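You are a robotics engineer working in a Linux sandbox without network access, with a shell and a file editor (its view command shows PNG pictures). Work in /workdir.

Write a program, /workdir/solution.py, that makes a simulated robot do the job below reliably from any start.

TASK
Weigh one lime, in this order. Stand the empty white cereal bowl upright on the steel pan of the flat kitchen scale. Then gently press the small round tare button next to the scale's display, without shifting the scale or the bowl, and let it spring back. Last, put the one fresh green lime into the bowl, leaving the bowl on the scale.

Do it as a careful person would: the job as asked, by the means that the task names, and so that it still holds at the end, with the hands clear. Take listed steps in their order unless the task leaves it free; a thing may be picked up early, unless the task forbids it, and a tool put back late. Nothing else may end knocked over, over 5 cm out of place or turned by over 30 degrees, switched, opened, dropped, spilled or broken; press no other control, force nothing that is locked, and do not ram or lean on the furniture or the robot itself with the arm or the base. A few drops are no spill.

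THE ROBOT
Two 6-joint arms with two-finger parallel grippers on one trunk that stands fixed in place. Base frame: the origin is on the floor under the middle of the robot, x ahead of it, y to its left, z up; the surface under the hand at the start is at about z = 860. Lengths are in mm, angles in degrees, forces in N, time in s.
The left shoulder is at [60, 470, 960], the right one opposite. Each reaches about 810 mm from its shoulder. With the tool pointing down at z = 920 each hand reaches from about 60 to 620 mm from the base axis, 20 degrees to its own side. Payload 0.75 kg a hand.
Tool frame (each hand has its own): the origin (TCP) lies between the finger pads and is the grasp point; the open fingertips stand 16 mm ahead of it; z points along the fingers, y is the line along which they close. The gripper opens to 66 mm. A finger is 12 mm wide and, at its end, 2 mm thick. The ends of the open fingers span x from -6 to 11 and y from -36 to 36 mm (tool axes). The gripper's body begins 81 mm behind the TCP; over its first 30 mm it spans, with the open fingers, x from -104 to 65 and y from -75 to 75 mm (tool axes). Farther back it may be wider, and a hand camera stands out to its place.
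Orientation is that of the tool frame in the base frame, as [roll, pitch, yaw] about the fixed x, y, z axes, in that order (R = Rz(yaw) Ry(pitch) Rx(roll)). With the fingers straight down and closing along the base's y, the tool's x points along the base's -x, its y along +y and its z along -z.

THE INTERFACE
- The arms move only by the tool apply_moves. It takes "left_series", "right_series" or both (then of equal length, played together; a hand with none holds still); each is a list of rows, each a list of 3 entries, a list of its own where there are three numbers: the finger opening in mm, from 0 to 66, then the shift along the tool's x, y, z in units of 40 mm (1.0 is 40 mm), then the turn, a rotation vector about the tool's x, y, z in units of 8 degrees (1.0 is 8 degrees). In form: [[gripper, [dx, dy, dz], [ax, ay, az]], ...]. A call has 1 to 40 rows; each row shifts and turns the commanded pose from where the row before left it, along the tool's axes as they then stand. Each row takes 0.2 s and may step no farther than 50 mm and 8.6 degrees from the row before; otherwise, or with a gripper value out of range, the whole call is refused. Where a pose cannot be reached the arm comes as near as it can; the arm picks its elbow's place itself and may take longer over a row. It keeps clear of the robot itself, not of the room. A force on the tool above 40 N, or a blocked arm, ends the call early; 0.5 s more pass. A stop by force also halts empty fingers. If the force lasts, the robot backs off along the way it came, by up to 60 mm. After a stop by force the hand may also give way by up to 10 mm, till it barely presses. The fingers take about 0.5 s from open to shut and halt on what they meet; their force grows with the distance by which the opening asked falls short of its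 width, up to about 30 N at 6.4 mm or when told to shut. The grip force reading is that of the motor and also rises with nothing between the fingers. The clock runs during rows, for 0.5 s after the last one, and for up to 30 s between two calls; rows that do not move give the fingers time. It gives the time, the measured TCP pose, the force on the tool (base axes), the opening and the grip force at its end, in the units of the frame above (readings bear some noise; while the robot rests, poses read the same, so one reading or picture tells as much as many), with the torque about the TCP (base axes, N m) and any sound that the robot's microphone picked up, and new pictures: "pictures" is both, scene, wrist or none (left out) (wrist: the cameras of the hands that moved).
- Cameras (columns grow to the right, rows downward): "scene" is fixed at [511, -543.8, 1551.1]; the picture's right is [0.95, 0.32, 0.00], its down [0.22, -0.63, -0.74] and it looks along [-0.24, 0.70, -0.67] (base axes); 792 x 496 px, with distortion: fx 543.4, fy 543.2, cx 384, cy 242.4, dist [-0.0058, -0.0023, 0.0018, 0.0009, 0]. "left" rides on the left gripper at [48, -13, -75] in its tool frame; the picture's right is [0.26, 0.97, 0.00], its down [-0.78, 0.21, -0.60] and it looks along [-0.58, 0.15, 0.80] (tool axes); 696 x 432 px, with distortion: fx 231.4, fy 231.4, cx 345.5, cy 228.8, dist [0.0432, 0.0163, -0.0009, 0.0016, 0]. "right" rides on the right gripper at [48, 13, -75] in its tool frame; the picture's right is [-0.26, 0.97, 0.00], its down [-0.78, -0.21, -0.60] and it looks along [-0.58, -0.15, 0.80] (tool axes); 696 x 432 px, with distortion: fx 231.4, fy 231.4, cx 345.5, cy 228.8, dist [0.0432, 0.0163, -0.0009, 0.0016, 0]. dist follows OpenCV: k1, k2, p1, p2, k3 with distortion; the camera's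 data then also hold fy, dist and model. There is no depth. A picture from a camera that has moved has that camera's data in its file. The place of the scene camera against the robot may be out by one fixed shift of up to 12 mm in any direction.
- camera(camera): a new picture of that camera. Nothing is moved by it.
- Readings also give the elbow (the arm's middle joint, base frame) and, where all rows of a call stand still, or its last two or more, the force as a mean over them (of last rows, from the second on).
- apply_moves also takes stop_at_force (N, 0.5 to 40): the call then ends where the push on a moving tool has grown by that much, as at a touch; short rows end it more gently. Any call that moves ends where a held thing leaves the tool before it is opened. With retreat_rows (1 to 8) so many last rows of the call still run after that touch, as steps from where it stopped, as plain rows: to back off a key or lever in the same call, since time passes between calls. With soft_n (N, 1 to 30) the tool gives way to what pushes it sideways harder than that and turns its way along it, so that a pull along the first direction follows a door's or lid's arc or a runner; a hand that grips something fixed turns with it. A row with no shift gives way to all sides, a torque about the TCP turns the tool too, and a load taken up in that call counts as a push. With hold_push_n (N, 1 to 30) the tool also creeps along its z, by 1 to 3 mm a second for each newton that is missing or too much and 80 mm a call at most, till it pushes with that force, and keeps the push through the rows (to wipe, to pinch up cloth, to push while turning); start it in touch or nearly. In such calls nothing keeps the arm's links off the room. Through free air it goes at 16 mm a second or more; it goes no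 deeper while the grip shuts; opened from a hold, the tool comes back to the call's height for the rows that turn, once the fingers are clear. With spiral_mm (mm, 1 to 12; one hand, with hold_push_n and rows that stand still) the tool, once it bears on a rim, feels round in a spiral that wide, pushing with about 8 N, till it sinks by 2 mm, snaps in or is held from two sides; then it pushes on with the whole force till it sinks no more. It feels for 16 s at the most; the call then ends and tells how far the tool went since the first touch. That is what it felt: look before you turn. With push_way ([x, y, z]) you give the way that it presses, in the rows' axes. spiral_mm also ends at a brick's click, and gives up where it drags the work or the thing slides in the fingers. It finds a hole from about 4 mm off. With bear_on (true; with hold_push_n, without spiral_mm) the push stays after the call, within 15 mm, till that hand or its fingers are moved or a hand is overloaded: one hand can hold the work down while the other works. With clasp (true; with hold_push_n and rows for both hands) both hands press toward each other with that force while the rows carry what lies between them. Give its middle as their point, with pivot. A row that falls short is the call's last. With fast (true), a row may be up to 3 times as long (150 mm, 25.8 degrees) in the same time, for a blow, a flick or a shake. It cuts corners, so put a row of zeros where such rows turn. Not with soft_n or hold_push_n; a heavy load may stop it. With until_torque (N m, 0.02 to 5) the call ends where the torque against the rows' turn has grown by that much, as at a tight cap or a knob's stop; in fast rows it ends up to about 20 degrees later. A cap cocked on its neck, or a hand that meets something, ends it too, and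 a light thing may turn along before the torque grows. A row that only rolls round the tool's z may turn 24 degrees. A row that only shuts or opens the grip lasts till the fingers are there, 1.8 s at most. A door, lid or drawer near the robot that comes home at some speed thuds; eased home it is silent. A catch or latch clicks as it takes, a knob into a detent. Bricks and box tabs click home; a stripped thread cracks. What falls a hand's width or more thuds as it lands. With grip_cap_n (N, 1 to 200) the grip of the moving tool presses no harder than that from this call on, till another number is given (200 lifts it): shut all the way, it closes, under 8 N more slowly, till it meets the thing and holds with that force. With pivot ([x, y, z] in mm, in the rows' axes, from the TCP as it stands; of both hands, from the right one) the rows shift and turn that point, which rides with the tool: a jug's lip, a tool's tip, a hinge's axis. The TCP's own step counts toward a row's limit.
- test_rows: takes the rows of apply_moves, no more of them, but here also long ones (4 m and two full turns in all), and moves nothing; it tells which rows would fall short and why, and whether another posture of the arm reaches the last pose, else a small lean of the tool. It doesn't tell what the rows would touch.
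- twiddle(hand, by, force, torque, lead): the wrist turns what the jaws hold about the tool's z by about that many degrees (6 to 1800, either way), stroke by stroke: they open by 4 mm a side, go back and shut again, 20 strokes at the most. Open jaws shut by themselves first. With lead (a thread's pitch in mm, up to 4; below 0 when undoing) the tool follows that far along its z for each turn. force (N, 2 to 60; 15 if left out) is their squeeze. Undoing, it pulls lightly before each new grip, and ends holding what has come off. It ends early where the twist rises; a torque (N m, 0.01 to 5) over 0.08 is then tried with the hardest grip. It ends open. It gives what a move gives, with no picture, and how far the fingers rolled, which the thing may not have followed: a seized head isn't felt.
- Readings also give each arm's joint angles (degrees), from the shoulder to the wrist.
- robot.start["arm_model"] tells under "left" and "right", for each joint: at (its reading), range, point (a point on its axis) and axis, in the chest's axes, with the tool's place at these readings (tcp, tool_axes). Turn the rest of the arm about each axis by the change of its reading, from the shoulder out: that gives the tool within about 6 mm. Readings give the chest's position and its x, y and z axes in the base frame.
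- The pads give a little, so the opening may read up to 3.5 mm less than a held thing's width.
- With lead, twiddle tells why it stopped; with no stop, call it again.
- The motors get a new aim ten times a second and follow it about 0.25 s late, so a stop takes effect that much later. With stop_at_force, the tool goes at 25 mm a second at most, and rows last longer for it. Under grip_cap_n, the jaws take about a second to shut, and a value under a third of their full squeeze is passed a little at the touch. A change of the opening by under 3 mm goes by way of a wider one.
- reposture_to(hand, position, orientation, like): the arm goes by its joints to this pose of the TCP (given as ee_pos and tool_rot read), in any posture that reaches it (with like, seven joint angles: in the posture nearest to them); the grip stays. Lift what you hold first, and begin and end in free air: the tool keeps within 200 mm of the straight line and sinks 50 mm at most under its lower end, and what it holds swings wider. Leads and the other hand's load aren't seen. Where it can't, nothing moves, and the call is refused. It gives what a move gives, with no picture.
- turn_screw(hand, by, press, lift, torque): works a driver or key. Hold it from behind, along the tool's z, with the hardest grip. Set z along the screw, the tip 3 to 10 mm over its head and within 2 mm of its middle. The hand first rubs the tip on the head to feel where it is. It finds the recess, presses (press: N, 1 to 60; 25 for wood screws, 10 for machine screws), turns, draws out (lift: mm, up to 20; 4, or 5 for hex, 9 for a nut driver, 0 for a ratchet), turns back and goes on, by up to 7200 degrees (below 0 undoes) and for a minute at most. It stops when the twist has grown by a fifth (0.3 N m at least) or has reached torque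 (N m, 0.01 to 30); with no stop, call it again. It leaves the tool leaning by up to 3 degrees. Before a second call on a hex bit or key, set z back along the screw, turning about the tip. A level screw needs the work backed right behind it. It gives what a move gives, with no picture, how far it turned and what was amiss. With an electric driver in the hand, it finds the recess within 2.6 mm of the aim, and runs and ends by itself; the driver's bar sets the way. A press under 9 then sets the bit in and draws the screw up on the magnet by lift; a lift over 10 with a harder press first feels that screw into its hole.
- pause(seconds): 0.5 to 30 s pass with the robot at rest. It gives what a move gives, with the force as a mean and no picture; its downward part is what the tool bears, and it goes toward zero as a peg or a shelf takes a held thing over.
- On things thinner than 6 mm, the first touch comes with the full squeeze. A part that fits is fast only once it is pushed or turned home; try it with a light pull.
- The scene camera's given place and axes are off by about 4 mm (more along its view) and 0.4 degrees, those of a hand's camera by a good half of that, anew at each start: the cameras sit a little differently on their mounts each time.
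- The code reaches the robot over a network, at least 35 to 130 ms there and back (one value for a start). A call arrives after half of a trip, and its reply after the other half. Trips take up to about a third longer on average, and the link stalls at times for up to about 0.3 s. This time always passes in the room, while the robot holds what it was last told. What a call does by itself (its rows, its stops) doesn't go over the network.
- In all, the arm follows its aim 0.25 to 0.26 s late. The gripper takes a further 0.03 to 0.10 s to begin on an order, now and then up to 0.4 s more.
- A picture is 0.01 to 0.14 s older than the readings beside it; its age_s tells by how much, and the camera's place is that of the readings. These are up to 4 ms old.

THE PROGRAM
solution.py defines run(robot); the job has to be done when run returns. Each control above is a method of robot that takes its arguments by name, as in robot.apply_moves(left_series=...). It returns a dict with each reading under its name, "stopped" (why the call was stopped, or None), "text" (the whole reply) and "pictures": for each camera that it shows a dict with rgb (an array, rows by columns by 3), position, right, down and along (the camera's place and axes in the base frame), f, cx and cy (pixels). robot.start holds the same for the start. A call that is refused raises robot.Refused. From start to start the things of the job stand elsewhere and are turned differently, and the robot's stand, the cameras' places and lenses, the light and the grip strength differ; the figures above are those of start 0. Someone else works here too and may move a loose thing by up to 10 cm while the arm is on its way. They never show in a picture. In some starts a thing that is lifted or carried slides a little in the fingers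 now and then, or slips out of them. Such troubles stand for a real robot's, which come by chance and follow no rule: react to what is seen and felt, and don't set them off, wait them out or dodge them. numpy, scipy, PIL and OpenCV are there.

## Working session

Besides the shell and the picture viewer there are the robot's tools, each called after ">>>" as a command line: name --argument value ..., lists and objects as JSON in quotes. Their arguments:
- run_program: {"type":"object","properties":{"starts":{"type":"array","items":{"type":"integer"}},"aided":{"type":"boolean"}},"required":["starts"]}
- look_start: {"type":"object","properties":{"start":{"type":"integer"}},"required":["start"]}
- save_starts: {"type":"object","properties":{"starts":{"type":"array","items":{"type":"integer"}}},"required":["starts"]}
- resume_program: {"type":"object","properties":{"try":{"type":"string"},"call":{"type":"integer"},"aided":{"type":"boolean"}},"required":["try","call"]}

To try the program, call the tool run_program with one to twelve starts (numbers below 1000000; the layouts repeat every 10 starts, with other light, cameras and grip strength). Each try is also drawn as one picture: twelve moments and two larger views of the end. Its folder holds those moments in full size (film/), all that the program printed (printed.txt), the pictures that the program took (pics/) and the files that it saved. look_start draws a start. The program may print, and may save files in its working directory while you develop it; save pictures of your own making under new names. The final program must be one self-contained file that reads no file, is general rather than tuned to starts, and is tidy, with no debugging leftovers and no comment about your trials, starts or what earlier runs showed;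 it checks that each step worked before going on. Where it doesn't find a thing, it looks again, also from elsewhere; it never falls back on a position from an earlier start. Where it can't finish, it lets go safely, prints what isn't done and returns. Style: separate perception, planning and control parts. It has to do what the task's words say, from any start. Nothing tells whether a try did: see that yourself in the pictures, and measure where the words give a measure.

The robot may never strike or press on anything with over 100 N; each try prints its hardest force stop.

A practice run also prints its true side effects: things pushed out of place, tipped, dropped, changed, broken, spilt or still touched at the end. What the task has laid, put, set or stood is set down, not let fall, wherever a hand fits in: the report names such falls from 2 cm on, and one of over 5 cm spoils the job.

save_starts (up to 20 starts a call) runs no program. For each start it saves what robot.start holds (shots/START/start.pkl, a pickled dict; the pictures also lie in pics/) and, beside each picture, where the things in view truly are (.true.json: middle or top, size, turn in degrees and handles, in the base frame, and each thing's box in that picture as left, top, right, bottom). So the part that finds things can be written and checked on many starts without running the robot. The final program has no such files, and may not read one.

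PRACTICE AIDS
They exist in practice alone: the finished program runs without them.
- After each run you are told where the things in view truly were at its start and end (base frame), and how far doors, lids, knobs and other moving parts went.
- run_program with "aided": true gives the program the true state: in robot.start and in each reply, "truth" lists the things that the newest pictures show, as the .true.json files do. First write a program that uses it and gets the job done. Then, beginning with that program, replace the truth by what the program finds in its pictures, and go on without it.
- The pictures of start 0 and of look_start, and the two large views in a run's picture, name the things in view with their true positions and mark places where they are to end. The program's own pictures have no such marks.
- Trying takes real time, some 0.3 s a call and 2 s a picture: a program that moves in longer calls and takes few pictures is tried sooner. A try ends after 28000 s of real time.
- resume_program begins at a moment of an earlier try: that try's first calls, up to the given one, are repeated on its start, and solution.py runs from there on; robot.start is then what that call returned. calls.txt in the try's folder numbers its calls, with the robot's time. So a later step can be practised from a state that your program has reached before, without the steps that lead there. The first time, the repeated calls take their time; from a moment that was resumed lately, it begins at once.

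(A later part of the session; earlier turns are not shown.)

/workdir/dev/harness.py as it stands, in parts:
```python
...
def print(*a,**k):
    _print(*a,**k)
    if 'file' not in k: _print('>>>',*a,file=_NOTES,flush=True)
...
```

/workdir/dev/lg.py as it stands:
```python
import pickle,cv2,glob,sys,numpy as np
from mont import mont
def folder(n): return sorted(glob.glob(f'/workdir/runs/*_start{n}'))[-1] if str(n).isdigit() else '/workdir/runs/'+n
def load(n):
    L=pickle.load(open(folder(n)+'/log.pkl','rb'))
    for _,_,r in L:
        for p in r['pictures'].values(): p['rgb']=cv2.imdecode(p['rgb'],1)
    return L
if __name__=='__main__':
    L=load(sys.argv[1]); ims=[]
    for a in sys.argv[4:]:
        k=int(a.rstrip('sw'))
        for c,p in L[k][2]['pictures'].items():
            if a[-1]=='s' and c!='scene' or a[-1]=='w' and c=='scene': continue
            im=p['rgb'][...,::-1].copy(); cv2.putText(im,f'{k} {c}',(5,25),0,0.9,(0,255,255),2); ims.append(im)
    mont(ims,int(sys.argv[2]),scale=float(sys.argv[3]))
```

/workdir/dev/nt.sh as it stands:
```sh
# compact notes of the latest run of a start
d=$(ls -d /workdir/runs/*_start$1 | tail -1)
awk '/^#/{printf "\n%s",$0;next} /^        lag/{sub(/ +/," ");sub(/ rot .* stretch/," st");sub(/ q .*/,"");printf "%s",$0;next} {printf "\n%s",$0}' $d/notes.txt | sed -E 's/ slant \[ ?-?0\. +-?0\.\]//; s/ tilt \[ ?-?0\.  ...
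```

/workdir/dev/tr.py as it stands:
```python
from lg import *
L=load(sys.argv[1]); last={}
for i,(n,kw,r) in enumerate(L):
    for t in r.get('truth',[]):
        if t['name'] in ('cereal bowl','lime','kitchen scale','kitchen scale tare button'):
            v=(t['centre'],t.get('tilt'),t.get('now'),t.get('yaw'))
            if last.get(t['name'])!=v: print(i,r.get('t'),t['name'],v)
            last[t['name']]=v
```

```bash
cd /workdir/dev; for s in 13 18; do echo == $s; sh nt.sh $s | tail -75; python3 tr.py $s | tail -30; done
```

```text
== 13
#22 t39.7 l n2 [490.4, 71.9, 935.6] F[-1.0, 0.6, 0.9] w10.7/33.1 lag [ -2.7 1.2 -11.7] st 546
#23 t40.7 l n2 [490.8, 71.7, 934.1] F[4.4, -3.6, 4.0] w10.7/33.2 lag [-2.4 1.2 -9.7] st 546
#24 t41.7 l n2 [491.2, 71.3, 931.0] F[2.8, -4.1, 5.2] w10.7/33.1 lag [-1.9 0.8 -9.3] st 544
#25 t42.8 l n2 [491.4, 70.5, 929.9] F[11.7, -11.8, 11.2] w10.9/33.0 lag [-1.4 -0.1 -6.9] st 543
#26 t43.8 l n2 [491.5, 70.4, 929.7] F[11.6, -12.0, 12.5] w10.7/33.2 lag [-1. -0.8 -3.6] st 541
#27 t44.8 l n2 [491.7, 70.3, 929.4] F[9.7, -11.6, 14.3] w10.7/32.7 lag [-0.3 -1.5 -0.4] st 540
#28 t45.8 l n2 [491.6, 70.3, 929.3] F[8.4, -9.3, 15.5] w10.7/33.5 lag [ 0.1 -2.1 3. ] st 538
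#29 t48.0 l n3 [491.8, 70.6, 929.5] F[3.2, -2.9, 0.6] w40.6/0.1 lag [ 0.3 -1.8 3.2] st 538
#30 t50.1 l n7 [470.6, 90.0, 997.6] F[0.2, 0.7, -9.2] w40.6/0.0 lag [ 1.2 1.1 -32.4] st 552
#31 t53.3 l n13 [268.3, 315.0, 1113.0] F[9.5, -9.4, 6.7] w65.5/0.1 lag [ 3.3 -5. -7. ] st 438
#32 t54.1 l n0 [267.7, 316.1, 1112.9] F[7.6, -7.4, 2.5] w65.5/0.1 {'hand': 'left', 'position': [265.0, 320.0, 1120.0], 'orientation': [178.17124881552908, -0.7481143999795363, 90.01194023974367], 'like': [38.0, -18.0, 0.
#33 tNone {'camera': 'scene'} ['scene'] 
 track_scale: [531.2 37.4 887.4] yaw 0.1 sup 0.93 seen 0.78 (0.3s)
 find_scale_and_bowl: [531.2 37.4 887.4] yaw 0.1 sup 0.93 seen 0.78 (0.9s)
 find_scale_and_bowl: [550.2 40. 955.4] yaw -0.0 sup 0.98 seen 1.00 (0.9s)
 find_lime: [282.4 -48.8 892.9] yaw 109.3 sup 0.75 seen 1.00 (0.1s)
#34 t59.0 r n15 [413.5, -56.5, 1019.9] F[-10.9, -13.1, -3.8] w66.2/0.0 ['right'] lag [-1.2 -2.7 -8.9] st 536
 track_scale: [522.1 30.6 884.4] yaw 0.1 tilt [ 1. -0.2] sup 0.88 seen 0.56 (0.3s)
#35 t61.1 r n5 [422.2, -42.2, 956.5] F[1.9, 2.3, 6.4] w0.0/25.9 ['right'] lag [-0.4 -1.5 -4.4] st 518
 track_scale: [524.8 27.7 883.5] yaw -0.5 tilt [ 1.5 -0.3] sup 0.94 seen 0.52 (0.4s)
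#36 t63.0 r n4 [430.4, -34.1, 925.0] F[0.1, 0.1, 5.5] w0.0/25.9 ['right'] lag [-2.1 -0.6 -5.3] st 518
 track_scale: [526.5 26.9 882.4] yaw -0.6 tilt [ 1.7 -0.5] sup 0.88 seen 0.36 (0.4s)
#37 t64.5 r n2 [439.2, -28.8, 907.4] F[-12.0, -13.4, 0.5] w0.0/25.7 lag [-3.7 -3.4 -9.1] st 526
#38 t65.4 r n1 [442.3, -25.5, 907.3] F[-12.4, -15.1, -1.8] w0.0/25.8 lag [-2.1 -2.9 -9.2] st 529
#39 t66.4 r n2 [442.6, -25.1, 907.4] F[-5.6, -6.3, 2.1] w0.0/26.0 lag [-1.1 -2.3 -7.1] st 527
#40 t67.4 r n2 [442.2, -25.0, 905.9] F[4.5, 3.7, 6.0] w0.0/26.0 lag [-0.5 -1.7 -6.6] st 526
#41 t68.4 r n2 [441.7, -25.7, 903.1] F[3.8, 4.0, 5.5] w0.0/26.1 lag [-0.3 -1.9 -7.4] st 525
#42 t69.4 r n2 [441.9, -25.4, 902.7] F[3.9, 3.3, 5.0] w0.0/25.7 lag [ 0.3 -1.5 -5.8] st 524
#43 t70.5 r n2 [441.9, -25.7, 900.8] F[5.1, 3.6, 6.1] w0.0/26.1 ['heard: click'] lag [ 0.9 -1.5 -5.7] st 523
#44 t71.5 r n2 [441.9, -25.4, 900.1] F[5.0, 2.6, 8.7] w0.0/25.7 lag [ 0.9 -1.2 -2.9] st 522
#45 t73.1 r n5 [442.3, -25.3, 987.4] F[0.6, 0.4, -6.9] w0.0/25.8 lag [ 1.5 0.7 -30.9] st 560
#46 t75.7 r n10 [442.6, -24.9, 989.9] F[1.0, 1.0, -6.6] w0.0/25.7 ['right'] lag [ 1.8 1.1 -28.4] st 560
 track_scale: [523.8 29.9 882.9] yaw 0.3 tilt [ 1.9 -0.4] sup 0.94 seen 0.73 (0.3s)
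 reads_zero: True
#47 t77.1 r n2 [442.4, -25.0, 1002.5] F[-2.1, -3.1, -8.3] w0.0/26.4 lag [ 1.6 1. -27.5] st 565
#48 t80.7 r n15 [269.0, -314.4, 1113.8] F[8.4, 6.9, 5.9] w65.8/0.1 lag [ 4. 5.6 -6.2] st 438
#49 t81.5 r n0 [268.1, -316.0, 1113.6] F[9.0, 8.6, 4.8] w65.8/0.0 {'hand': 'right', 'position': [265.0, -320.0, 1120.0], 'orientation': [-179.52104094913366, 1.725839851110839, -89.99278590900003], 'like': [35.8, -18.0, 
#50 tNone {'camera': 'scene'} ['scene'] 
 track_scale: [531.3 37.2 887.7] yaw 0.1 sup 0.94 seen 0.78 (0.4s)
 find_scale_and_bowl: [531.3 37.2 887.7] yaw 0.1 sup 0.94 seen 0.78 (0.9s)
 find_scale_and_bowl: [550.3 39.9 955.7] yaw -0.0 sup 0.98 seen 1.00 (0.9s)
 find_lime: [282.6 -49. 893.1] yaw 109.2 sup 0.73 seen 1.00 (0.2s)
#51 t87.1 l n17 [281.7, -39.7, 1017.0] F[-11.3, 28.0, -10.6] w65.5/0.1 ['left'] lag [ 0.5 0.7 -6.6] st 589
 track_lime: [279.3 -60.8 886.7] yaw -57.2 tilt [ 0.7 -1.8] sup 1.00 seen 1.00 (0.2s)
#52 t89.3 l n5 [276.2, -50.7, 964.0] F[3.1, -6.3, 6.7] w65.5/0.1 ['left'] lag [-0.4 2.2 -3.3] st 576
 track_lime: [277.5 -60.2 884.5] yaw 119.2 tilt [ 0.7 -1.8] sup 0.97 seen 1.00 (0.2s)
#53 t91.4 l n4 [277.3, -54.4, 932.0] F[1.1, -2.3, 6.5] w65.5/0.1 ['left'] lag [ 1. 1.8 -3.5] st 568
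 track_lime: [277.9 -60.1 884.1] yaw -56.5 tilt [ 0.7 -1.8] sup 0.98 seen 1.00 (0.2s)
#54 t93.3 l n4 [279.2, -62.4, 891.3] F[2.8, -3.8, 6.9] w65.5/0.1 lag [ 1. 1.3 -2.6] st 564
#55 t95.1 l n3 [278.8, -62.2, 889.6] F[-2.8, 9.0, 3.3] w42.8/30.6 lag [ 0.6 1.5 -4.3] st 564
 plan_lime_release: [552.1 38.1 923.9] yaw 128.6 lean 28
#56 t101.8 l n34 [396.9, 9.3, 922.5] F[16.3, -23.5, 0.0] w42.7/30.9 lag [ -5.3 -0.6 -38. ] st 544
 plan_lime_release: [552.1 38.1 923.9] yaw 128.6 lean 28
#57 t104.0 l n8 [519.6, 60.3, 1007.2] F[-22.6, 19.0, -8.7] w42.4/31.1 ['left'] lag [ -0.2 -11. -13.8] st 566
 track_bowl: [571.2 24.1 952.5] yaw -0.0 tilt [ 0.8 -1.9] sup 0.86 seen 0.36 (0.2s)
 plan_lime_release: [567.5 28.6 928.9] yaw 128.9 lean 33
#58 t105.7 l n4 [542.2, 46.4, 977.4] F[1.8, -1.0, 3.6] w42.4/30.4 ['left'] lag [ -0.7 -11. -11.9] st 561
 track_bowl: [570. 23.6 952.6] yaw -0.0 tilt [ 0.9 -1.8] sup 0.88 seen 0.42 (0.2s)
 plan_lime_release: [566.4 28.1 929. ] yaw 128.8 lean 33
#59 t107.5 l n4 [549.3, 38.2, 950.3] F[-21.1, 17.6, -3.1] w42.4/29.9 ['left'] lag [ -2.7 -7.7 -14. ] st 567
 track_bowl: [570.2 23.1 952.3] yaw 0.0 tilt [ 1.1 -1.6] sup 0.97 seen 0.34 (0.2s)
 plan_lime_release: [566.6 27.6 928.7] yaw 128.8 lean 33
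#60 t109.0 l n3 [566.9, 23.9, 927.5] F[-25.6, 22.2, -5.5] w42.4/30.6 lag [ -2.4 -11. -15.1] st 581
#61 t110.2 l n3 [568.3, 23.6, 928.6] F[-8.3, 7.7, 1.7] w53.7/0.1 lag [ -1. -11. -14.] st 581
#62 t112.0 l n6 [554.6, 35.3, 986.7] F[6.7, -5.9, -4.9] w53.7/0.0 lag [ -0.3 -11. -38. ] st 591
#63 t119.0 l n32 [302.4, 338.9, 1116.2] F[10.9, -8.3, 6.1] w65.5/0.1 lag [11. 11. -3.8] st 449
#64 t120.0 l n0 [294.5, 327.9, 1116.0] F[5.7, -2.0, 1.9] w65.5/0.1 {'hand': 'left', 'position': [291.4, 327.9, 1120.0], 'orientation': [178.36908672857, -1.0698103104011416, 90.01522744214496], 'like': [30.7, -15.3, 0.0,
#65 tNone {'camera': 'scene'} ['scene'] 
 track_scale: [531.5 37.3 888.1] yaw -0.1 sup 0.96 seen 0.85 (0.3s)
 find_scale_and_bowl: [531.5 37.3 888.1] yaw -0.1 sup 0.96 seen 0.85 (0.8s)
 find_scale_and_bowl: [570.6 39.4 956.1] yaw -0.0 sup 0.98 seen 1.00 (0.8s)
 find_lime: [573.1 20.5 919.1] yaw 14.4 sup 0.85 seen 1.00 (0.1s)
#66 t122.1 l n2 [269.7, 317.2, 1113.8] F[11.3, -7.4, 5.1] w65.5/0.0 lag [ 4.7 -2.8 -6.2] st 439
#67 t122.9 l n0 [268.6, 317.1, 1113.8] F[8.5, -7.0, 5.1] w65.5/0.1 {'hand': 'left', 'position': [265.0, 320.0, 1120.0], 'orientation': [178.36908672857, -1.0698103104011416, 90.01522744214496], 'like': [37.6, -17.7, 0.0,
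>>> Done: the bowl is on the scale, tared, with the lime in it.
0 0.0 lime ([282.0, -59.0, 883.0], 0, None, 122.0)
0 0.0 kitchen scale ([530.0, 30.0, 869.0], 0, None, -90.0)
11 25.2 cereal bowl ([491.0, 233.0, 895.0], 2, None, -87.0)
12 27.0 cereal bowl ([486.0, 236.0, 937.0], 3, None, -87.0)
14 31.8 cereal bowl ([552.0, 40.0, 934.0], 2, None, -99.0)
15 None cereal bowl ([552.0, 39.0, 933.0], 2, None, -99.0)
16 33.6 cereal bowl ([546.0, 30.0, 933.0], 2, None, -100.0)
17 34.6 cereal bowl ([546.0, 30.0, 931.0], 2, None, -100.0)
18 35.6 cereal bowl ([547.0, 29.0, 931.0], 2, None, -100.0)
19 36.7 cereal bowl ([546.0, 29.0, 926.0], 2, None, -100.0)
20 37.7 cereal bowl ([546.0, 30.0, 922.0], 2, None, -100.0)
21 38.7 cereal bowl ([546.0, 31.0, 918.0], 2, None, -100.0)
22 39.7 cereal bowl ([546.0, 31.0, 915.0], 2, None, -100.0)
23 40.7 cereal bowl ([547.0, 31.0, 914.0], 2, None, -100.0)
24 41.7 cereal bowl ([548.0, 30.0, 913.0], 1, None, -99.0)
25 42.8 cereal bowl ([548.0, 30.0, 912.0], 0, None, -99.0)
26 43.8 cereal bowl ([548.0, 30.0, 912.0], 1, None, -99.0)
27 44.8 cereal bowl ([548.0, 30.0, 913.0], 1, None, -99.0)
29 48.0 cereal bowl ([549.0, 29.0, 912.0], 0, None, -99.0)
43 70.5 kitchen scale tare button ([444.0, -25.0, 878.0], None, 1.4, None)
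44 71.5 kitchen scale tare button ([444.0, -25.0, 877.0], None, 2.0, None)
45 73.1 kitchen scale tare button ([444.0, -25.0, 879.0], None, -0.0, None)
55 95.1 lime ([281.0, -60.0, 883.0], 0, None, 122.0)
56 101.8 lime ([398.0, 14.0, 914.0], 20, None, -61.0)
57 104.0 cereal bowl ([569.0, 29.0, 912.0], 0, None, -104.0)
57 104.0 lime ([522.0, 63.0, 999.0], 32, None, -62.0)
58 105.7 lime ([545.0, 48.0, 969.0], 38, None, -62.0)
59 107.5 lime ([552.0, 40.0, 942.0], 37, None, -62.0)
60 109.0 lime ([570.0, 25.0, 919.0], 37, None, -62.0)
61 110.2 lime ([576.0, 12.0, 910.0], 7, None, -70.0)
== 18
#19 t35.8 l n2 [481.5, 61.3, 948.5] F[5.2, -6.4, 4.7] w10.7/33.1 lag [ -2.5 0.6 -11.6] st 548
#20 t36.8 l n2 [482.0, 62.0, 944.9] F[5.9, -6.1, 3.8] w10.7/33.2 lag [ -2.1 0.5 -11.7] st 546
#21 t37.8 l n2 [481.8, 62.0, 941.4] F[8.2, -8.1, 6.0] w10.7/33.0 lag [ -2.1 0.1 -11.7] st 545
#22 t38.7 l n2 [482.2, 63.2, 937.2] F[9.6, -10.1, 5.2] w10.7/33.0 lag [ -1.7 0.9 -12.4] st 543
#23 t39.7 l n2 [482.9, 62.7, 936.3] F[8.0, -8.1, 5.9] w10.6/33.1 lag [-0.7 0.7 -9.8] st 542
#24 t40.7 l n2 [483.1, 62.6, 934.1] F[9.4, -8.2, 6.6] w11.0/32.5 lag [ 0.1 0.5 -8.5] st 540
#25 t41.7 l n2 [482.9, 62.9, 933.5] F[12.4, -11.7, 12.6] w11.0/32.7 lag [ 0.6 0.7 -5.6] st 539
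#26 t42.7 l n2 [482.9, 62.9, 933.2] F[12.4, -10.3, 13.8] w11.0/33.7 lag [ 1.1 0.8 -2.4] st 537
#27 t43.7 l n2 [483.0, 62.8, 933.0] F[10.4, -8.8, 15.3] w11.0/33.1 lag [1.8 0.7 0.9] st 536
#28 t45.1 l n3 [480.8, 63.4, 927.0] F[0.3, 0.1, 4.2] w40.9/0.0 lag [-0.4 1.3 -5.1] st 536
#29 t47.0 l n7 [463.2, 79.4, 999.1] F[-2.2, 1.4, -9.4] w40.9/0.1 lag [ -0.6 -1.3 -30.9] st 550
#30 t50.3 l n13 [267.8, 315.7, 1115.2] F[9.5, -7.8, 6.6] w65.9/0.1 lag [ 2.8 -4.3 -4.8] st 437
#31 t51.1 l n0 [267.7, 316.7, 1114.8] F[7.8, -7.7, 5.9] w65.9/0.1 {'hand': 'left', 'position': [265.0, 320.0, 1120.0], 'orientation': [179.62594038054976, 2.124695221127311, 89.99306356765327], 'like': [35.5, -18.6, 0.0,
#32 tNone {'camera': 'scene'} ['scene'] 
 track_scale: [527.6 31.9 891. ] yaw -0.1 sup 0.91 seen 0.77 (0.4s)
 find_scale_and_bowl: [527.6 31.9 891. ] yaw -0.1 sup 0.91 seen 0.77 (1.0s)
 find_scale_and_bowl: [535.6 17.1 959. ] yaw -0.0 sup 0.91 seen 1.00 (1.0s)
 find_lime: [ 299.5 -162.4 896.5] yaw -40.4 sup 1.00 seen 1.00 (0.2s)
#33 t56.1 r n15 [408.9, -61.2, 1023.3] F[-13.3, -16.5, -5.0] w66.0/0.2 ['right'] lag [-1.9 -2.4 -9.1] st 532
 track_scale: [530.4 14. 883.2] yaw -6.3 tilt [-2.4 2. ] sup 0.86 seen 0.67 (0.3s)
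#34 t58.4 r n6 [423.5, -46.4, 955.6] F[-2.8, -2.8, 2.4] w0.1/25.3 ['right'] lag [-1.7 0.8 -4. ] st 529
 track_scale: [536.7 10.2 873.9] yaw -7.1 tilt [-1.8 1.7] sup 0.91 seen 0.54 (0.3s)
#35 t60.2 r n4 [436.1, -41.0, 916.8] F[-2.1, -2.1, 3.9] w0.1/25.4 ['right'] lag [-2.5 -0.5 -3.9] st 527
 track_scale: [539.1 9. 873.4] yaw -7.1 tilt [-1.6 1.5] sup 0.97 seen 0.31 (0.4s)
#36 t61.7 r n2 [444.8, -36.2, 897.4] F[-14.9, -15.6, -0.8] w0.1/25.1 lag [-5.5 -2.8 -8.8] st 535
#37 t62.5 r n1 [448.3, -32.6, 898.5] F[-15.8, -17.3, -1.4] w0.1/25.0 lag [-5.1 -1.4 -7.7] st 539
#38 t63.4 r n2 [449.2, -32.1, 898.5] F[-5.9, -6.2, 3.6] w0.1/25.8 lag [-4. -0.3 -5.7] st 538
#39 t64.4 r n2 [450.2, -31.7, 898.0] F[3.7, 5.1, 6.0] w0.1/25.6 lag [-2.4 1.1 -4.2] st 536
#40 t65.4 r n2 [450.0, -32.5, 894.8] F[6.0, 8.3, 7.1] w0.1/25.6 ['heard: click'] lag [-1.4 1.4 -5.4] st 534
#41 t66.4 r n2 [450.3, -32.2, 894.6] F[7.7, 10.7, 11.0] w0.1/25.7 lag [-1.1 1.7 -2.1] st 533
#42 t68.0 r n5 [447.6, -35.3, 974.6] F[0.2, -1.9, -9.0] w0.1/25.8 lag [ -0.3 -1.4 -34.6] st 568
#43 t70.6 r n10 [447.3, -35.0, 976.9] F[-0.3, -1.2, -8.3] w0.1/24.7 ['right'] lag [ -0.6 -1.1 -32.3] st 568
 track_scale: [532.7 14.5 876.8] yaw -6.0 tilt [-0.7 1.4] sup 0.84 seen 0.72 (0.3s)
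 reads_zero: True
#44 t72.1 r n3 [447.7, -34.4, 1003.2] F[-6.4, -7.4, -9.4] w0.1/25.4 lag [ -0.2 -0.5 -26.8] st 577
#45 t75.7 r n15 [269.0, -316.7, 1113.8] F[9.8, 7.3, 7.3] w65.9/0.1 lag [ 4. 3.3 -6.2] st 445
#46 t76.5 r n0 [268.2, -317.3, 1113.3] F[10.5, 7.6, 7.3] w65.9/0.0 {'hand': 'right', 'position': [265.0, -320.0, 1120.0], 'orientation': [178.5416444945213, -1.6433871744738897, -89.97908278361774], 'like': [36.5, -16.1,
#47 tNone {'camera': 'scene'} ['scene'] 
 track_scale: [527.7 32. 891.3] yaw -0.2 sup 0.96 seen 0.77 (0.3s)
 find_scale_and_bowl: [527.7 32. 891.3] yaw -0.2 sup 0.96 seen 0.77 (0.7s)
 find_scale_and_bowl: [535.6 17.2 959.3] yaw -0.0 sup 0.91 seen 1.00 (0.7s)
 find_lime: [ 299.5 -162.1 896.7] yaw -40.7 sup 1.00 seen 1.00 (0.2s)
#48 t80.5 r n10 [287.2, -192.9, 1022.8] F[1.3, 2.1, 6.6] w65.9/0.1 ['right'] lag [-0.7 -0.2 -1. ] st 429
 track_lime: [ 294.2 -173.4 887.4] yaw 110.9 tilt [-1.6 1.5] sup 0.97 seen 1.00 (0.2s)
#49 t83.1 r n7 [285.8, -180.0, 967.6] F[-1.3, -2.6, 2.0] w65.9/0.1 ['right'] lag [-0.3 -0.6 -0.3] st 405
 track_lime: [ 296.6 -176. 884.4] yaw 107.4 tilt [-1.6 1.5] sup 0.93 seen 1.00 (0.2s)
#50 t85.1 r n4 [289.8, -178.5, 935.4] F[0.4, 2.6, 6.4] w65.9/0.0 ['right'] lag [-1.4 0.2 0.2] st 392
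 track_lime: [ 298.7 -177. 882.9] yaw 105.3 tilt [-1.6 1.5] sup 0.90 seen 1.00 (0.2s)
#51 t87.2 r n4 [297.5, -174.8, 889.3] F[-0.2, 1.2, 4.4] w65.9/0.0 lag [-1.3 0.1 0.4] st 381
#52 t88.5 r n3 [297.7, -174.7, 888.1] F[-2.7, -0.1, 4.1] w41.7/30.3 lag [-1.1 0.2 -0.8] st 381
 plan_lime_release: [533.6 -4. 927.8] yaw 214.4 lean 33
#53 t93.8 r n23 [414.9, -88.2, 1005.2] F[0.2, -0.8, -9.2] w41.7/30.0 lag [ -1.3 -0.5 -29.9] st 521
 plan_lime_release: [533.6 -4. 927.8] yaw 214.4 lean 33
#54 t95.6 r n6 [479.8, -38.9, 1009.7] F[-15.4, -15.8, -4.9] w41.7/30.4 ['right'] lag [ -4.4 -1. -10.4] st 556
 track_bowl: None
#55 t97.5 r n5 [479.6, -40.5, 1061.1] F[-18.8, -20.4, -12.5] w41.7/30.7 ['right'] lag [ -1.7 -0.6 -10.3] st 576
 track_bowl: [530.8 10.5 942.6] yaw 0.0 tilt [-2. 1.5] sup 0.83 seen 0.61 (0.2s)
 plan_lime_release: [526. 7.2 919. ] yaw 215.6 lean 33
#56 t99.6 r n6 [494.2, -16.5, 974.8] F[3.6, 3.9, 5.4] w41.7/29.9 ['right'] lag [ 0. -0.9 -4.6] st 563
 track_bowl: [541.2 6.1 935.3] yaw -0.0 tilt [-1.8 1.7] sup 0.82 seen 0.39 (0.2s)
 plan_lime_release: [536.4 2.8 913.6] yaw 214.7 lean 34
#57 t101.4 r n4 [513.7, -12.6, 938.6] F[-14.5, -14.9, -1.2] w41.7/30.3 ['right'] lag [-3.4 -2. -9.8] st 569
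 track_bowl: [543.9 6.4 936.5] yaw 0.0 tilt [-1.7 1.9] sup 0.85 seen 0.35 (0.2s)
 plan_lime_release: [539. 3.1 915.7] yaw 214.6 lean 35
#58 t103.2 r n4 [540.9, 4.1, 917.4] F[-21.4, -21.8, -2.0] w41.6/30.1 lag [-1.5 -1. -8.1] st 588
#59 t104.6 r n3 [542.0, 4.0, 917.5] F[4.9, 6.1, 6.3] w53.6/0.1 lag [-0.4 -1.1 -8. ] st 588
#60 t106.6 r n7 [520.7, -10.3, 990.5] F[1.7, 1.5, -7.4] w53.6/0.0 lag [ 1.4 0.2 -38. ] st 594
#61 t111.0 r n19 [269.0, -315.2, 1114.9] F[9.8, 8.8, 7.3] w65.8/0.0 lag [ 4. 4.8 -5.1] st 446
#62 t111.8 r n0 [268.2, -317.1, 1114.3] F[9.7, 8.6, 8.0] w65.8/0.0 {'hand': 'right', 'position': [265.0, -320.0, 1120.0], 'orientation': [178.05868461033782, -1.7473823624167097, -89.97039216706622], 'like': [36.8, -15.6
#63 tNone {'camera': 'scene'} ['scene'] 
 track_scale: [527.7 32.2 891.5] yaw -0.2 sup 0.96 seen 0.71 (0.2s)
 find_scale_and_bowl: [527.7 32.2 891.5] yaw -0.2 sup 0.96 seen 0.71 (0.7s)
 find_scale_and_bowl: [528.3 14.1 959.5] yaw -0.0 sup 0.95 seen 1.00 (0.7s)
 find_lime: [536.4 28.4 922.4] yaw 41.3 sup 0.95 seen 1.00 (0.1s)
>>> Done: the bowl is on the scale, tared, with the lime in it.
12 26.4 cereal bowl ([485.0, 228.0, 933.0], 7, None, -94.0)
14 30.8 cereal bowl ([534.0, 21.0, 927.0], 5, None, -108.0)
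15 None cereal bowl ([534.0, 20.0, 927.0], 5, None, -108.0)
16 32.8 cereal bowl ([535.0, 18.0, 928.0], 5, None, -108.0)
17 33.8 cereal bowl ([536.0, 18.0, 928.0], 5, None, -108.0)
18 34.8 cereal bowl ([536.0, 17.0, 926.0], 5, None, -108.0)
19 35.8 cereal bowl ([536.0, 18.0, 921.0], 5, None, -108.0)
20 36.8 cereal bowl ([536.0, 18.0, 918.0], 5, None, -108.0)
21 37.8 cereal bowl ([536.0, 18.0, 915.0], 5, None, -108.0)
22 38.7 cereal bowl ([536.0, 18.0, 913.0], 2, None, -108.0)
23 39.7 cereal bowl ([537.0, 18.0, 913.0], 2, None, -108.0)
24 40.7 cereal bowl ([537.0, 17.0, 912.0], 0, None, -108.0)
25 41.7 cereal bowl ([537.0, 18.0, 912.0], 0, None, -108.0)
26 42.7 cereal bowl ([537.0, 17.0, 912.0], 1, None, -108.0)
27 43.7 cereal bowl ([537.0, 17.0, 913.0], 1, None, -108.0)
28 45.1 cereal bowl ([538.0, 17.0, 912.0], 0, None, -108.0)
40 65.4 kitchen scale tare button ([444.0, -25.0, 877.0], None, 2.0, None)
42 68.0 kitchen scale tare button ([444.0, -25.0, 879.0], None, -0.0, None)
52 88.5 lime ([299.0, -170.0, 883.0], 1, None, 124.0)
53 93.8 lime ([418.0, -72.0, 1006.0], 27, None, -126.0)
54 95.6 lime ([481.0, -22.0, 1013.0], 37, None, -124.0)
55 97.5 lime ([481.0, -24.0, 1065.0], 37, None, -125.0)
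56 99.6 lime ([494.0, 2.0, 979.0], 38, None, -123.0)
57 101.4 lime ([513.0, 6.0, 943.0], 38, None, -123.0)
58 103.2 cereal bowl ([535.0, 15.0, 913.0], 2, None, -112.0)
58 103.2 lime ([540.0, 22.0, 922.0], 39, None, -124.0)
59 104.6 cereal bowl ([533.0, 13.0, 914.0], 3, None, -116.0)
59 104.6 lime ([541.0, 26.0, 912.0], 32, None, -123.0)
60 106.6 cereal bowl ([531.0, 14.0, 912.0], 0, None, -115.0)
60 106.6 lime ([539.0, 26.0, 909.0], 30, None, -121.0)
```

```bash
cd /workdir/dev; grep -A1 -E "^#5[1-9] |^#6[0-4] " ../runs/011_start13/notes.txt | cut -c1-260; python3 - <<'E'
import pickle,numpy as np
L=pickle.load(open('/workdir/runs/011_start13/log.pkl','rb'))
print(L[56][2]['text'])
print(L[55][2]['text'])
for r in L[56][1]['left_series']: print(np.round(r[1],2),np.round(r[2],2))
E
```

```text
#51 t87.1 l n17 [281.7, -39.7, 1017.0] F[-11.3, 28.0, -10.6] w65.5/0.1  ['left']  
        lag [ 0.5  0.7 -6.6] rot [0.9 0.4] -0.0 stretch 589 q [-2.  95.  -4.1]
--
#52 t89.3 l n5 [276.2, -50.7, 964.0] F[3.1, -6.3, 6.7] w65.5/0.1  ['left']  
        lag [-0.4  2.2 -3.3] rot [0.7 0.1] -0.1 stretch 576 q [-2.2 84.9 10.8]
--
#53 t91.4 l n4 [277.3, -54.4, 932.0] F[1.1, -2.3, 6.5] w65.5/0.1  ['left']  
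        lag [ 1.   1.8 -3.5] rot [0.8 0.2] 0.2 stretch 568 q [-2.2 79.8  7.7]
--
#54 t93.3 l n4 [279.2, -62.4, 891.3] F[2.8, -3.8, 6.9] w65.5/0.1    
        lag [ 1.   1.3 -2.6] rot [0.6 0.4] -0.5 stretch 564 q [-2.1 74.7 11.7]
#55 t95.1 l n3 [278.8, -62.2, 889.6] F[-2.8, 9.0, 3.3] w42.8/30.6    
        lag [ 0.6  1.5 -4.3] rot [0.6 0.2] 0.0 stretch 564 q [-2.2 74.3 12.2]
--
#56 t101.8 l n34 [396.9, 9.3, 922.5] F[16.3, -23.5, 0.0] w42.7/30.9    
        lag [ -5.3  -0.6 -38. ] rot [2.7 2.6] -8.0 stretch 544 q [ -1.2  64.9 174.9]
--
#57 t104.0 l n8 [519.6, 60.3, 1007.2] F[-22.6, 19.0, -8.7] w42.4/31.1  ['left']  
        lag [ -0.2 -11.  -13.8] rot [-0.1  2.3] -7.6 stretch 566 q [  5.7  67.1 159.6]
--
#58 t105.7 l n4 [542.2, 46.4, 977.4] F[1.8, -1.0, 3.6] w42.4/30.4  ['left']  
        lag [ -0.7 -11.  -11.9] rot [-0.5  2.9] -7.7 stretch 561 q [  8.4  57.6 157.2]
--
#59 t107.5 l n4 [549.3, 38.2, 950.3] F[-21.1, 17.6, -3.1] w42.4/29.9  ['left']  
        lag [ -2.7  -7.7 -14. ] rot [-0.2  3.3] -7.5 stretch 567 q [  8.5  56.7 157.2]
--
#60 t109.0 l n3 [566.9, 23.9, 927.5] F[-25.6, 22.2, -5.5] w42.4/30.6    
        lag [ -2.4 -11.  -15.1] rot [-0.7  2.9] -7.6 stretch 581 q [  8.4  58.5 157.4]
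#61 t110.2 l n3 [568.3, 23.6, 928.6] F[-8.3, 7.7, 1.7] w53.7/0.1    
        lag [ -1. -11. -14.] rot [-0.6  2.7] -7.7 stretch 581 q [  8.1  59.  157.5]
#62 t112.0 l n6 [554.6, 35.3, 986.7] F[6.7, -5.9, -4.9] w53.7/0.0    
        lag [ -0.3 -11.  -38. ] rot [0.8 4.9] -7.7 stretch 591 q [  7.8  71.3 158.9]
#63 t119.0 l n32 [302.4, 338.9, 1116.2] F[10.9, -8.3, 6.1] w65.5/0.1    
        lag [11.  11.  -3.8] rot [ 1.5 -0.4] -7.1 stretch 449 q [ -3.3  99.3 -67. ]
#64 t120.0 l n0 [294.5, 327.9, 1116.0] F[5.7, -2.0, 1.9] w65.5/0.1 {'hand': 'left', 'position': [291.4, 327.9, 1120.0], 'orientation': [178.36908672857, -1.0698103104011416, 90.01522744214496], 'like': [30.7, -15.3, 0.0, 95.6, -3.3, 99.3, -67.0]}   
#65 tNone {'camera': 'scene'} ['scene']  
t: 101.8
left_ee_pos: [396.9, 9.3, 922.5]
left_tool_rot: [-177.4, -14.7, -60.0]
left_ft_force: [16.3, -23.5, 0.0]
left_torque: [0.45, 0.19, -0.04]
left_gripper_width: 42.7
left_grasp_force: 30.9
left_joint angles: [54.2, 35.8, 0.0, 64.3, -1.2, 64.9, 174.9]
left_elbow: [189.8, 289.3, 1165.0]
left hand out of reach, approached as far as the arm can: row 30 (row 30: joint 6 at its end (1 is at the shoulder); short by 5.0 mm and 7.0 degrees)
right_ee_pos: [266.9, -318.2, 1114.3]
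right_tool_rot: [179.4, 0.9, -90.2]
right_ft_force: [3.1, 1.1, -0.9]
right_torque: [0.14, -0.14, 0.02]
right_gripper_width: 65.8
right_grasp_force: 0.1
right_joint angles: [35.4, -18.6, 0.0, 98.9, 1.1, 99.7, -54.3]
right_elbow: [29.2, -492.3, 1263.9]
left joints allow a turn about the tool's z of: [350.0, 0.0]
chest position: [-0.1, -0.1, 959.8]
chest axes: [[1.0, 0.0, 0.0], [0.0, 1.0, 0.0], [0.0, 0.0, 1.0]]
t: 95.1
left_ee_pos: [278.8, -62.2, 889.6]
left_tool_rot: [179.4, 7.6, 123.4]
left_ft_force: [-2.8, 9.0, 3.3]
left_mean force: [0.52, -0.69, 6.39]
left_torque: [-0.22, -0.27, -0.04]
left_gripper_width: 42.8
left_grasp_force: 30.6
left_joint angles: [68.4, 44.7, 0.0, 53.7, -2.2, 74.3, 12.2]
left_elbow: [154.9, 233.2, 1131.4]
right_ee_pos: [267.0, -318.0, 1113.8]
right_tool_rot: [179.4, 0.9, -90.2]
right_ft_force: [4.0, 3.4, 0.1]
right_mean force: [3.66, 3.58, -0.56]
right_torque: [0.17, -0.18, -0.02]
right_gripper_width: 65.8
right_grasp_force: 0.1
right_joint angles: [35.5, -18.5, 0.0, 98.9, 1.1, 99.6, -54.3]
right_elbow: [29.2, -492.3, 1263.9]
left joints allow a turn about the tool's z of: [180.0, -160.0]
chest position: [-0.1, -0.1, 959.8]
chest axes: [[1.0, 0.0, 0.0], [0.0, 1.0, 0.0], [0.0, 0.0, 1.0]]
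[-0.06  0.02 -0.48] [0. 0. 0.]
[-0.06  0.02 -0.48] [0. 0. 0.]
[-0.06  0.02 -0.48] [0. 0. 0.]
[-0.01  0.13  0.  ] [-0.01 -0.05 -0.86]
[-0.02  0.13  0.  ] [-0.   -0.05 -0.86]
[-0.04  0.13  0.  ] [ 0.   -0.05 -0.86]
[-0.05  0.12  0.  ] [ 0.01 -0.05 -0.86]
[-0.07  0.11  0.  ] [ 0.02 -0.05 -0.86]
[-0.08  0.1   0.  ] [ 0.02 -0.04 -0.86]
[-0.09  0.09  0.  ] [ 0.03 -0.04 -0.86]
[-0.1   0.08  0.  ] [ 0.03 -0.04 -0.86]
[-0.11  0.07  0.  ] [ 0.04 -0.03 -0.86]
[-0.12  0.06  0.  ] [ 0.04 -0.03 -0.86]
[-0.12  0.04  0.  ] [ 0.04 -0.02 -0.86]
[-0.13  0.03  0.  ] [ 0.04 -0.02 -0.86]
[-0.13  0.01  0.  ] [ 0.05 -0.01 -0.86]
[-0.13 -0.    0.  ] [ 0.05 -0.01 -0.86]
[-0.13 -0.02  0.  ] [ 0.05 -0.   -0.86]
[-0.13 -0.04  0.01] [ 0.05  0.   -0.86]
[-0.12 -0.05  0.01] [ 0.05  0.01 -0.86]
[-0.11 -0.06  0.01] [ 0.05  0.02 -0.86]
[-0.11 -0.08  0.01] [ 0.04  0.02 -0.86]
[-0.1  -0.09  0.01] [ 0.04  0.03 -0.86]
[-0.09 -0.1   0.01] [ 0.04  0.03 -0.86]
[-0.07 -0.11  0.01] [ 0.03  0.03 -0.86]
[-0.06 -0.12  0.01] [ 0.03  0.04 -0.86]
[-0.04 -0.12  0.01] [ 0.02  0.04 -0.86]
[-0.03 -0.13  0.01] [ 0.02  0.04 -0.86]
[-0.01 -0.13  0.01] [ 0.01  0.05 -0.86]
[ 0.   -0.13  0.01] [ 0.01  0.05 -0.86]
[ 0.17 -0.01 -0.5 ] [0. 0. 0.]
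[ 0.17 -0.01 -0.5 ] [0. 0. 0.]
[ 0.17 -0.01 -0.5 ] [0. 0. 0.]
[ 0.17 -0.01 -0.5 ] [0. 0. 0.]
```

```bash
cd /workdir/dev; ls ../runs/011_start13 ../runs/011_start13/film; python3 - <<'E'
import pickle,numpy as np
L=pickle.load(open('/workdir/runs/011_start13/log.pkl','rb'))
import pprint
pprint.pprint(L[0][2]['arm_model'],width=200)
E
```

```text
../runs/011_start13:
calls.txt
film
film.png
log.pkl
notes.txt
pics
printed.txt
solution.py

../runs/011_start13/film:
00_0s.png
01_8s.png
02_22s.png
03_32s.png
04_43s.png
05_53s.png
06_61s.png
07_72s.png
08_82s.png
09_102s.png
10_119s.png
11_123s.png
{'left': {'at': [49.51, 4.2, 0.0, 74.28, 0.04, 102.1, 49.45],
          'axis': [[0.0, 0.0, -1.0], [0.7605, 0.6494, 0.0], [0.0, 0.0, 0.0], [0.7605, 0.6494, 0.0], [-0.6363, 0.7451, -0.1997], [0.7606, 0.6493, -0.0008], [0.0072, -0.0072, 0.9999]],
          'point': [[60.0, 470.0, -48.0], [60.0, 470.0, 0.0], [60.0, 470.0, 0.0], [112.8, 408.1, 294.8], [240.1, 259.1, 334.8], [303.7, 184.6, 354.8], [303.0, 185.3, 250.0]],
          'range': [[-175.0, 175.0], [-104.0, 70.0], [0.0, 0.0], [2.0, 178.0], [-175.0, 175.0], [-105.0, 126.0], [-175.0, 175.0]],
          'slides': [False, False, False, False, False, False, False],
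          'tcp': [302.4, 186.0, 155.0],
          'tool_axes': [[-1.0, 0.0002, 0.0064], [0.0003, 1.0, 0.0072], [-0.0064, 0.0072, -1.0]]},
 'right': {'at': [61.65, 31.21, 0.0, 33.69, 0.07, 115.87, 61.56],
           'axis': [[0.0, 0.0, 1.0], [-0.8801, 0.4748, 0.0], [0.0, 0.0, 0.0], [-0.8801, 0.4748, 0.0], [0.43, 0.797, 0.4242], [-0.8803, 0.4744, 0.0011], [-0.0073, -0.0114, -0.9999]],
           'point': [[60.0, -470.0, -48.1], [60.0, -470.0, 0.0], [60.0, -470.0, 0.0], [158.0, -288.4, 225.7], [244.0, -129.0, 310.6], [287.0, -49.3, 353.0], [286.2, -50.5, 248.2]],
           'range': [[-175.0, 175.0], [-104.0, 70.0], [0.0, 0.0], [2.0, 178.0], [-175.0, 175.0], [-105.0, 126.0], [-175.0, 175.0]],
           'slides': [False, False, False, False, False, False, False],
           'tcp': [285.6, -51.5, 153.3],
           'tool_axes': [[-1.0, -0.0013, 0.0066], [-0.0014, 0.9999, -0.0114], [-0.0065, -0.0114, -0.9999]]}}
```

```bash
cd /workdir/dev; grep -l "out of reach" ../runs/*/notes.txt ../runs/*/calls.txt 2>/dev/null; python3 - <<'E'
import pickle,glob
for f in sorted(glob.glob('/workdir/runs/0[01][0-9]_*/log.pkl')):
    if f.split('/')[3][:3]<'006': continue
    try: L=pickle.load(open(f,'rb'))
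    except Exception as e: continue
    for i,(n,k,r) in enumerate(L):
        for l in r.get('text','').split('\n'):
            if 'reach' in l or 'short' in l: print(f.split('/')[3],i,l[:200], [x for x in r if 'reach' in x], r['stopped'])
L=pickle.load(open('/workdir/runs/011_start13/log.pkl','rb'))
print(list(L[56][2]))
E
```

```text
011_start13 56 left hand out of reach, approached as far as the arm can: row 30 (row 30: joint 6 at its end (1 is at the shoulder); short by 5.0 mm and 7.0 degrees) ['left hand out of reach, approached as far as the arm can'] None
011_start9 53 right hand out of reach, approached as far as the arm can: row 22 (row 22: joint 6 at its end (1 is at the shoulder); short by 1.0 mm and 3.0 degrees) ['right hand out of reach, approached as far as the arm can'] None
['stopped', 'text', 't', 'left_ee_pos', 'left_tool_rot', 'left_ft_force', 'left_torque', 'left_gripper_width', 'left_grasp_force', 'left_joint angles', 'left_elbow', 'left hand out of reach, approached as far as the arm can', 'right_ee_pos', 'right_tool_rot', 'right_ft_force', 'right_torque', 'right_gripper_width', 'right_grasp_force', 'right_joint angles', 'right_elbow', "left joints allow a turn about the tool's z of", 'chest position', 'chest axes', 'truth', 'pictures']
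```

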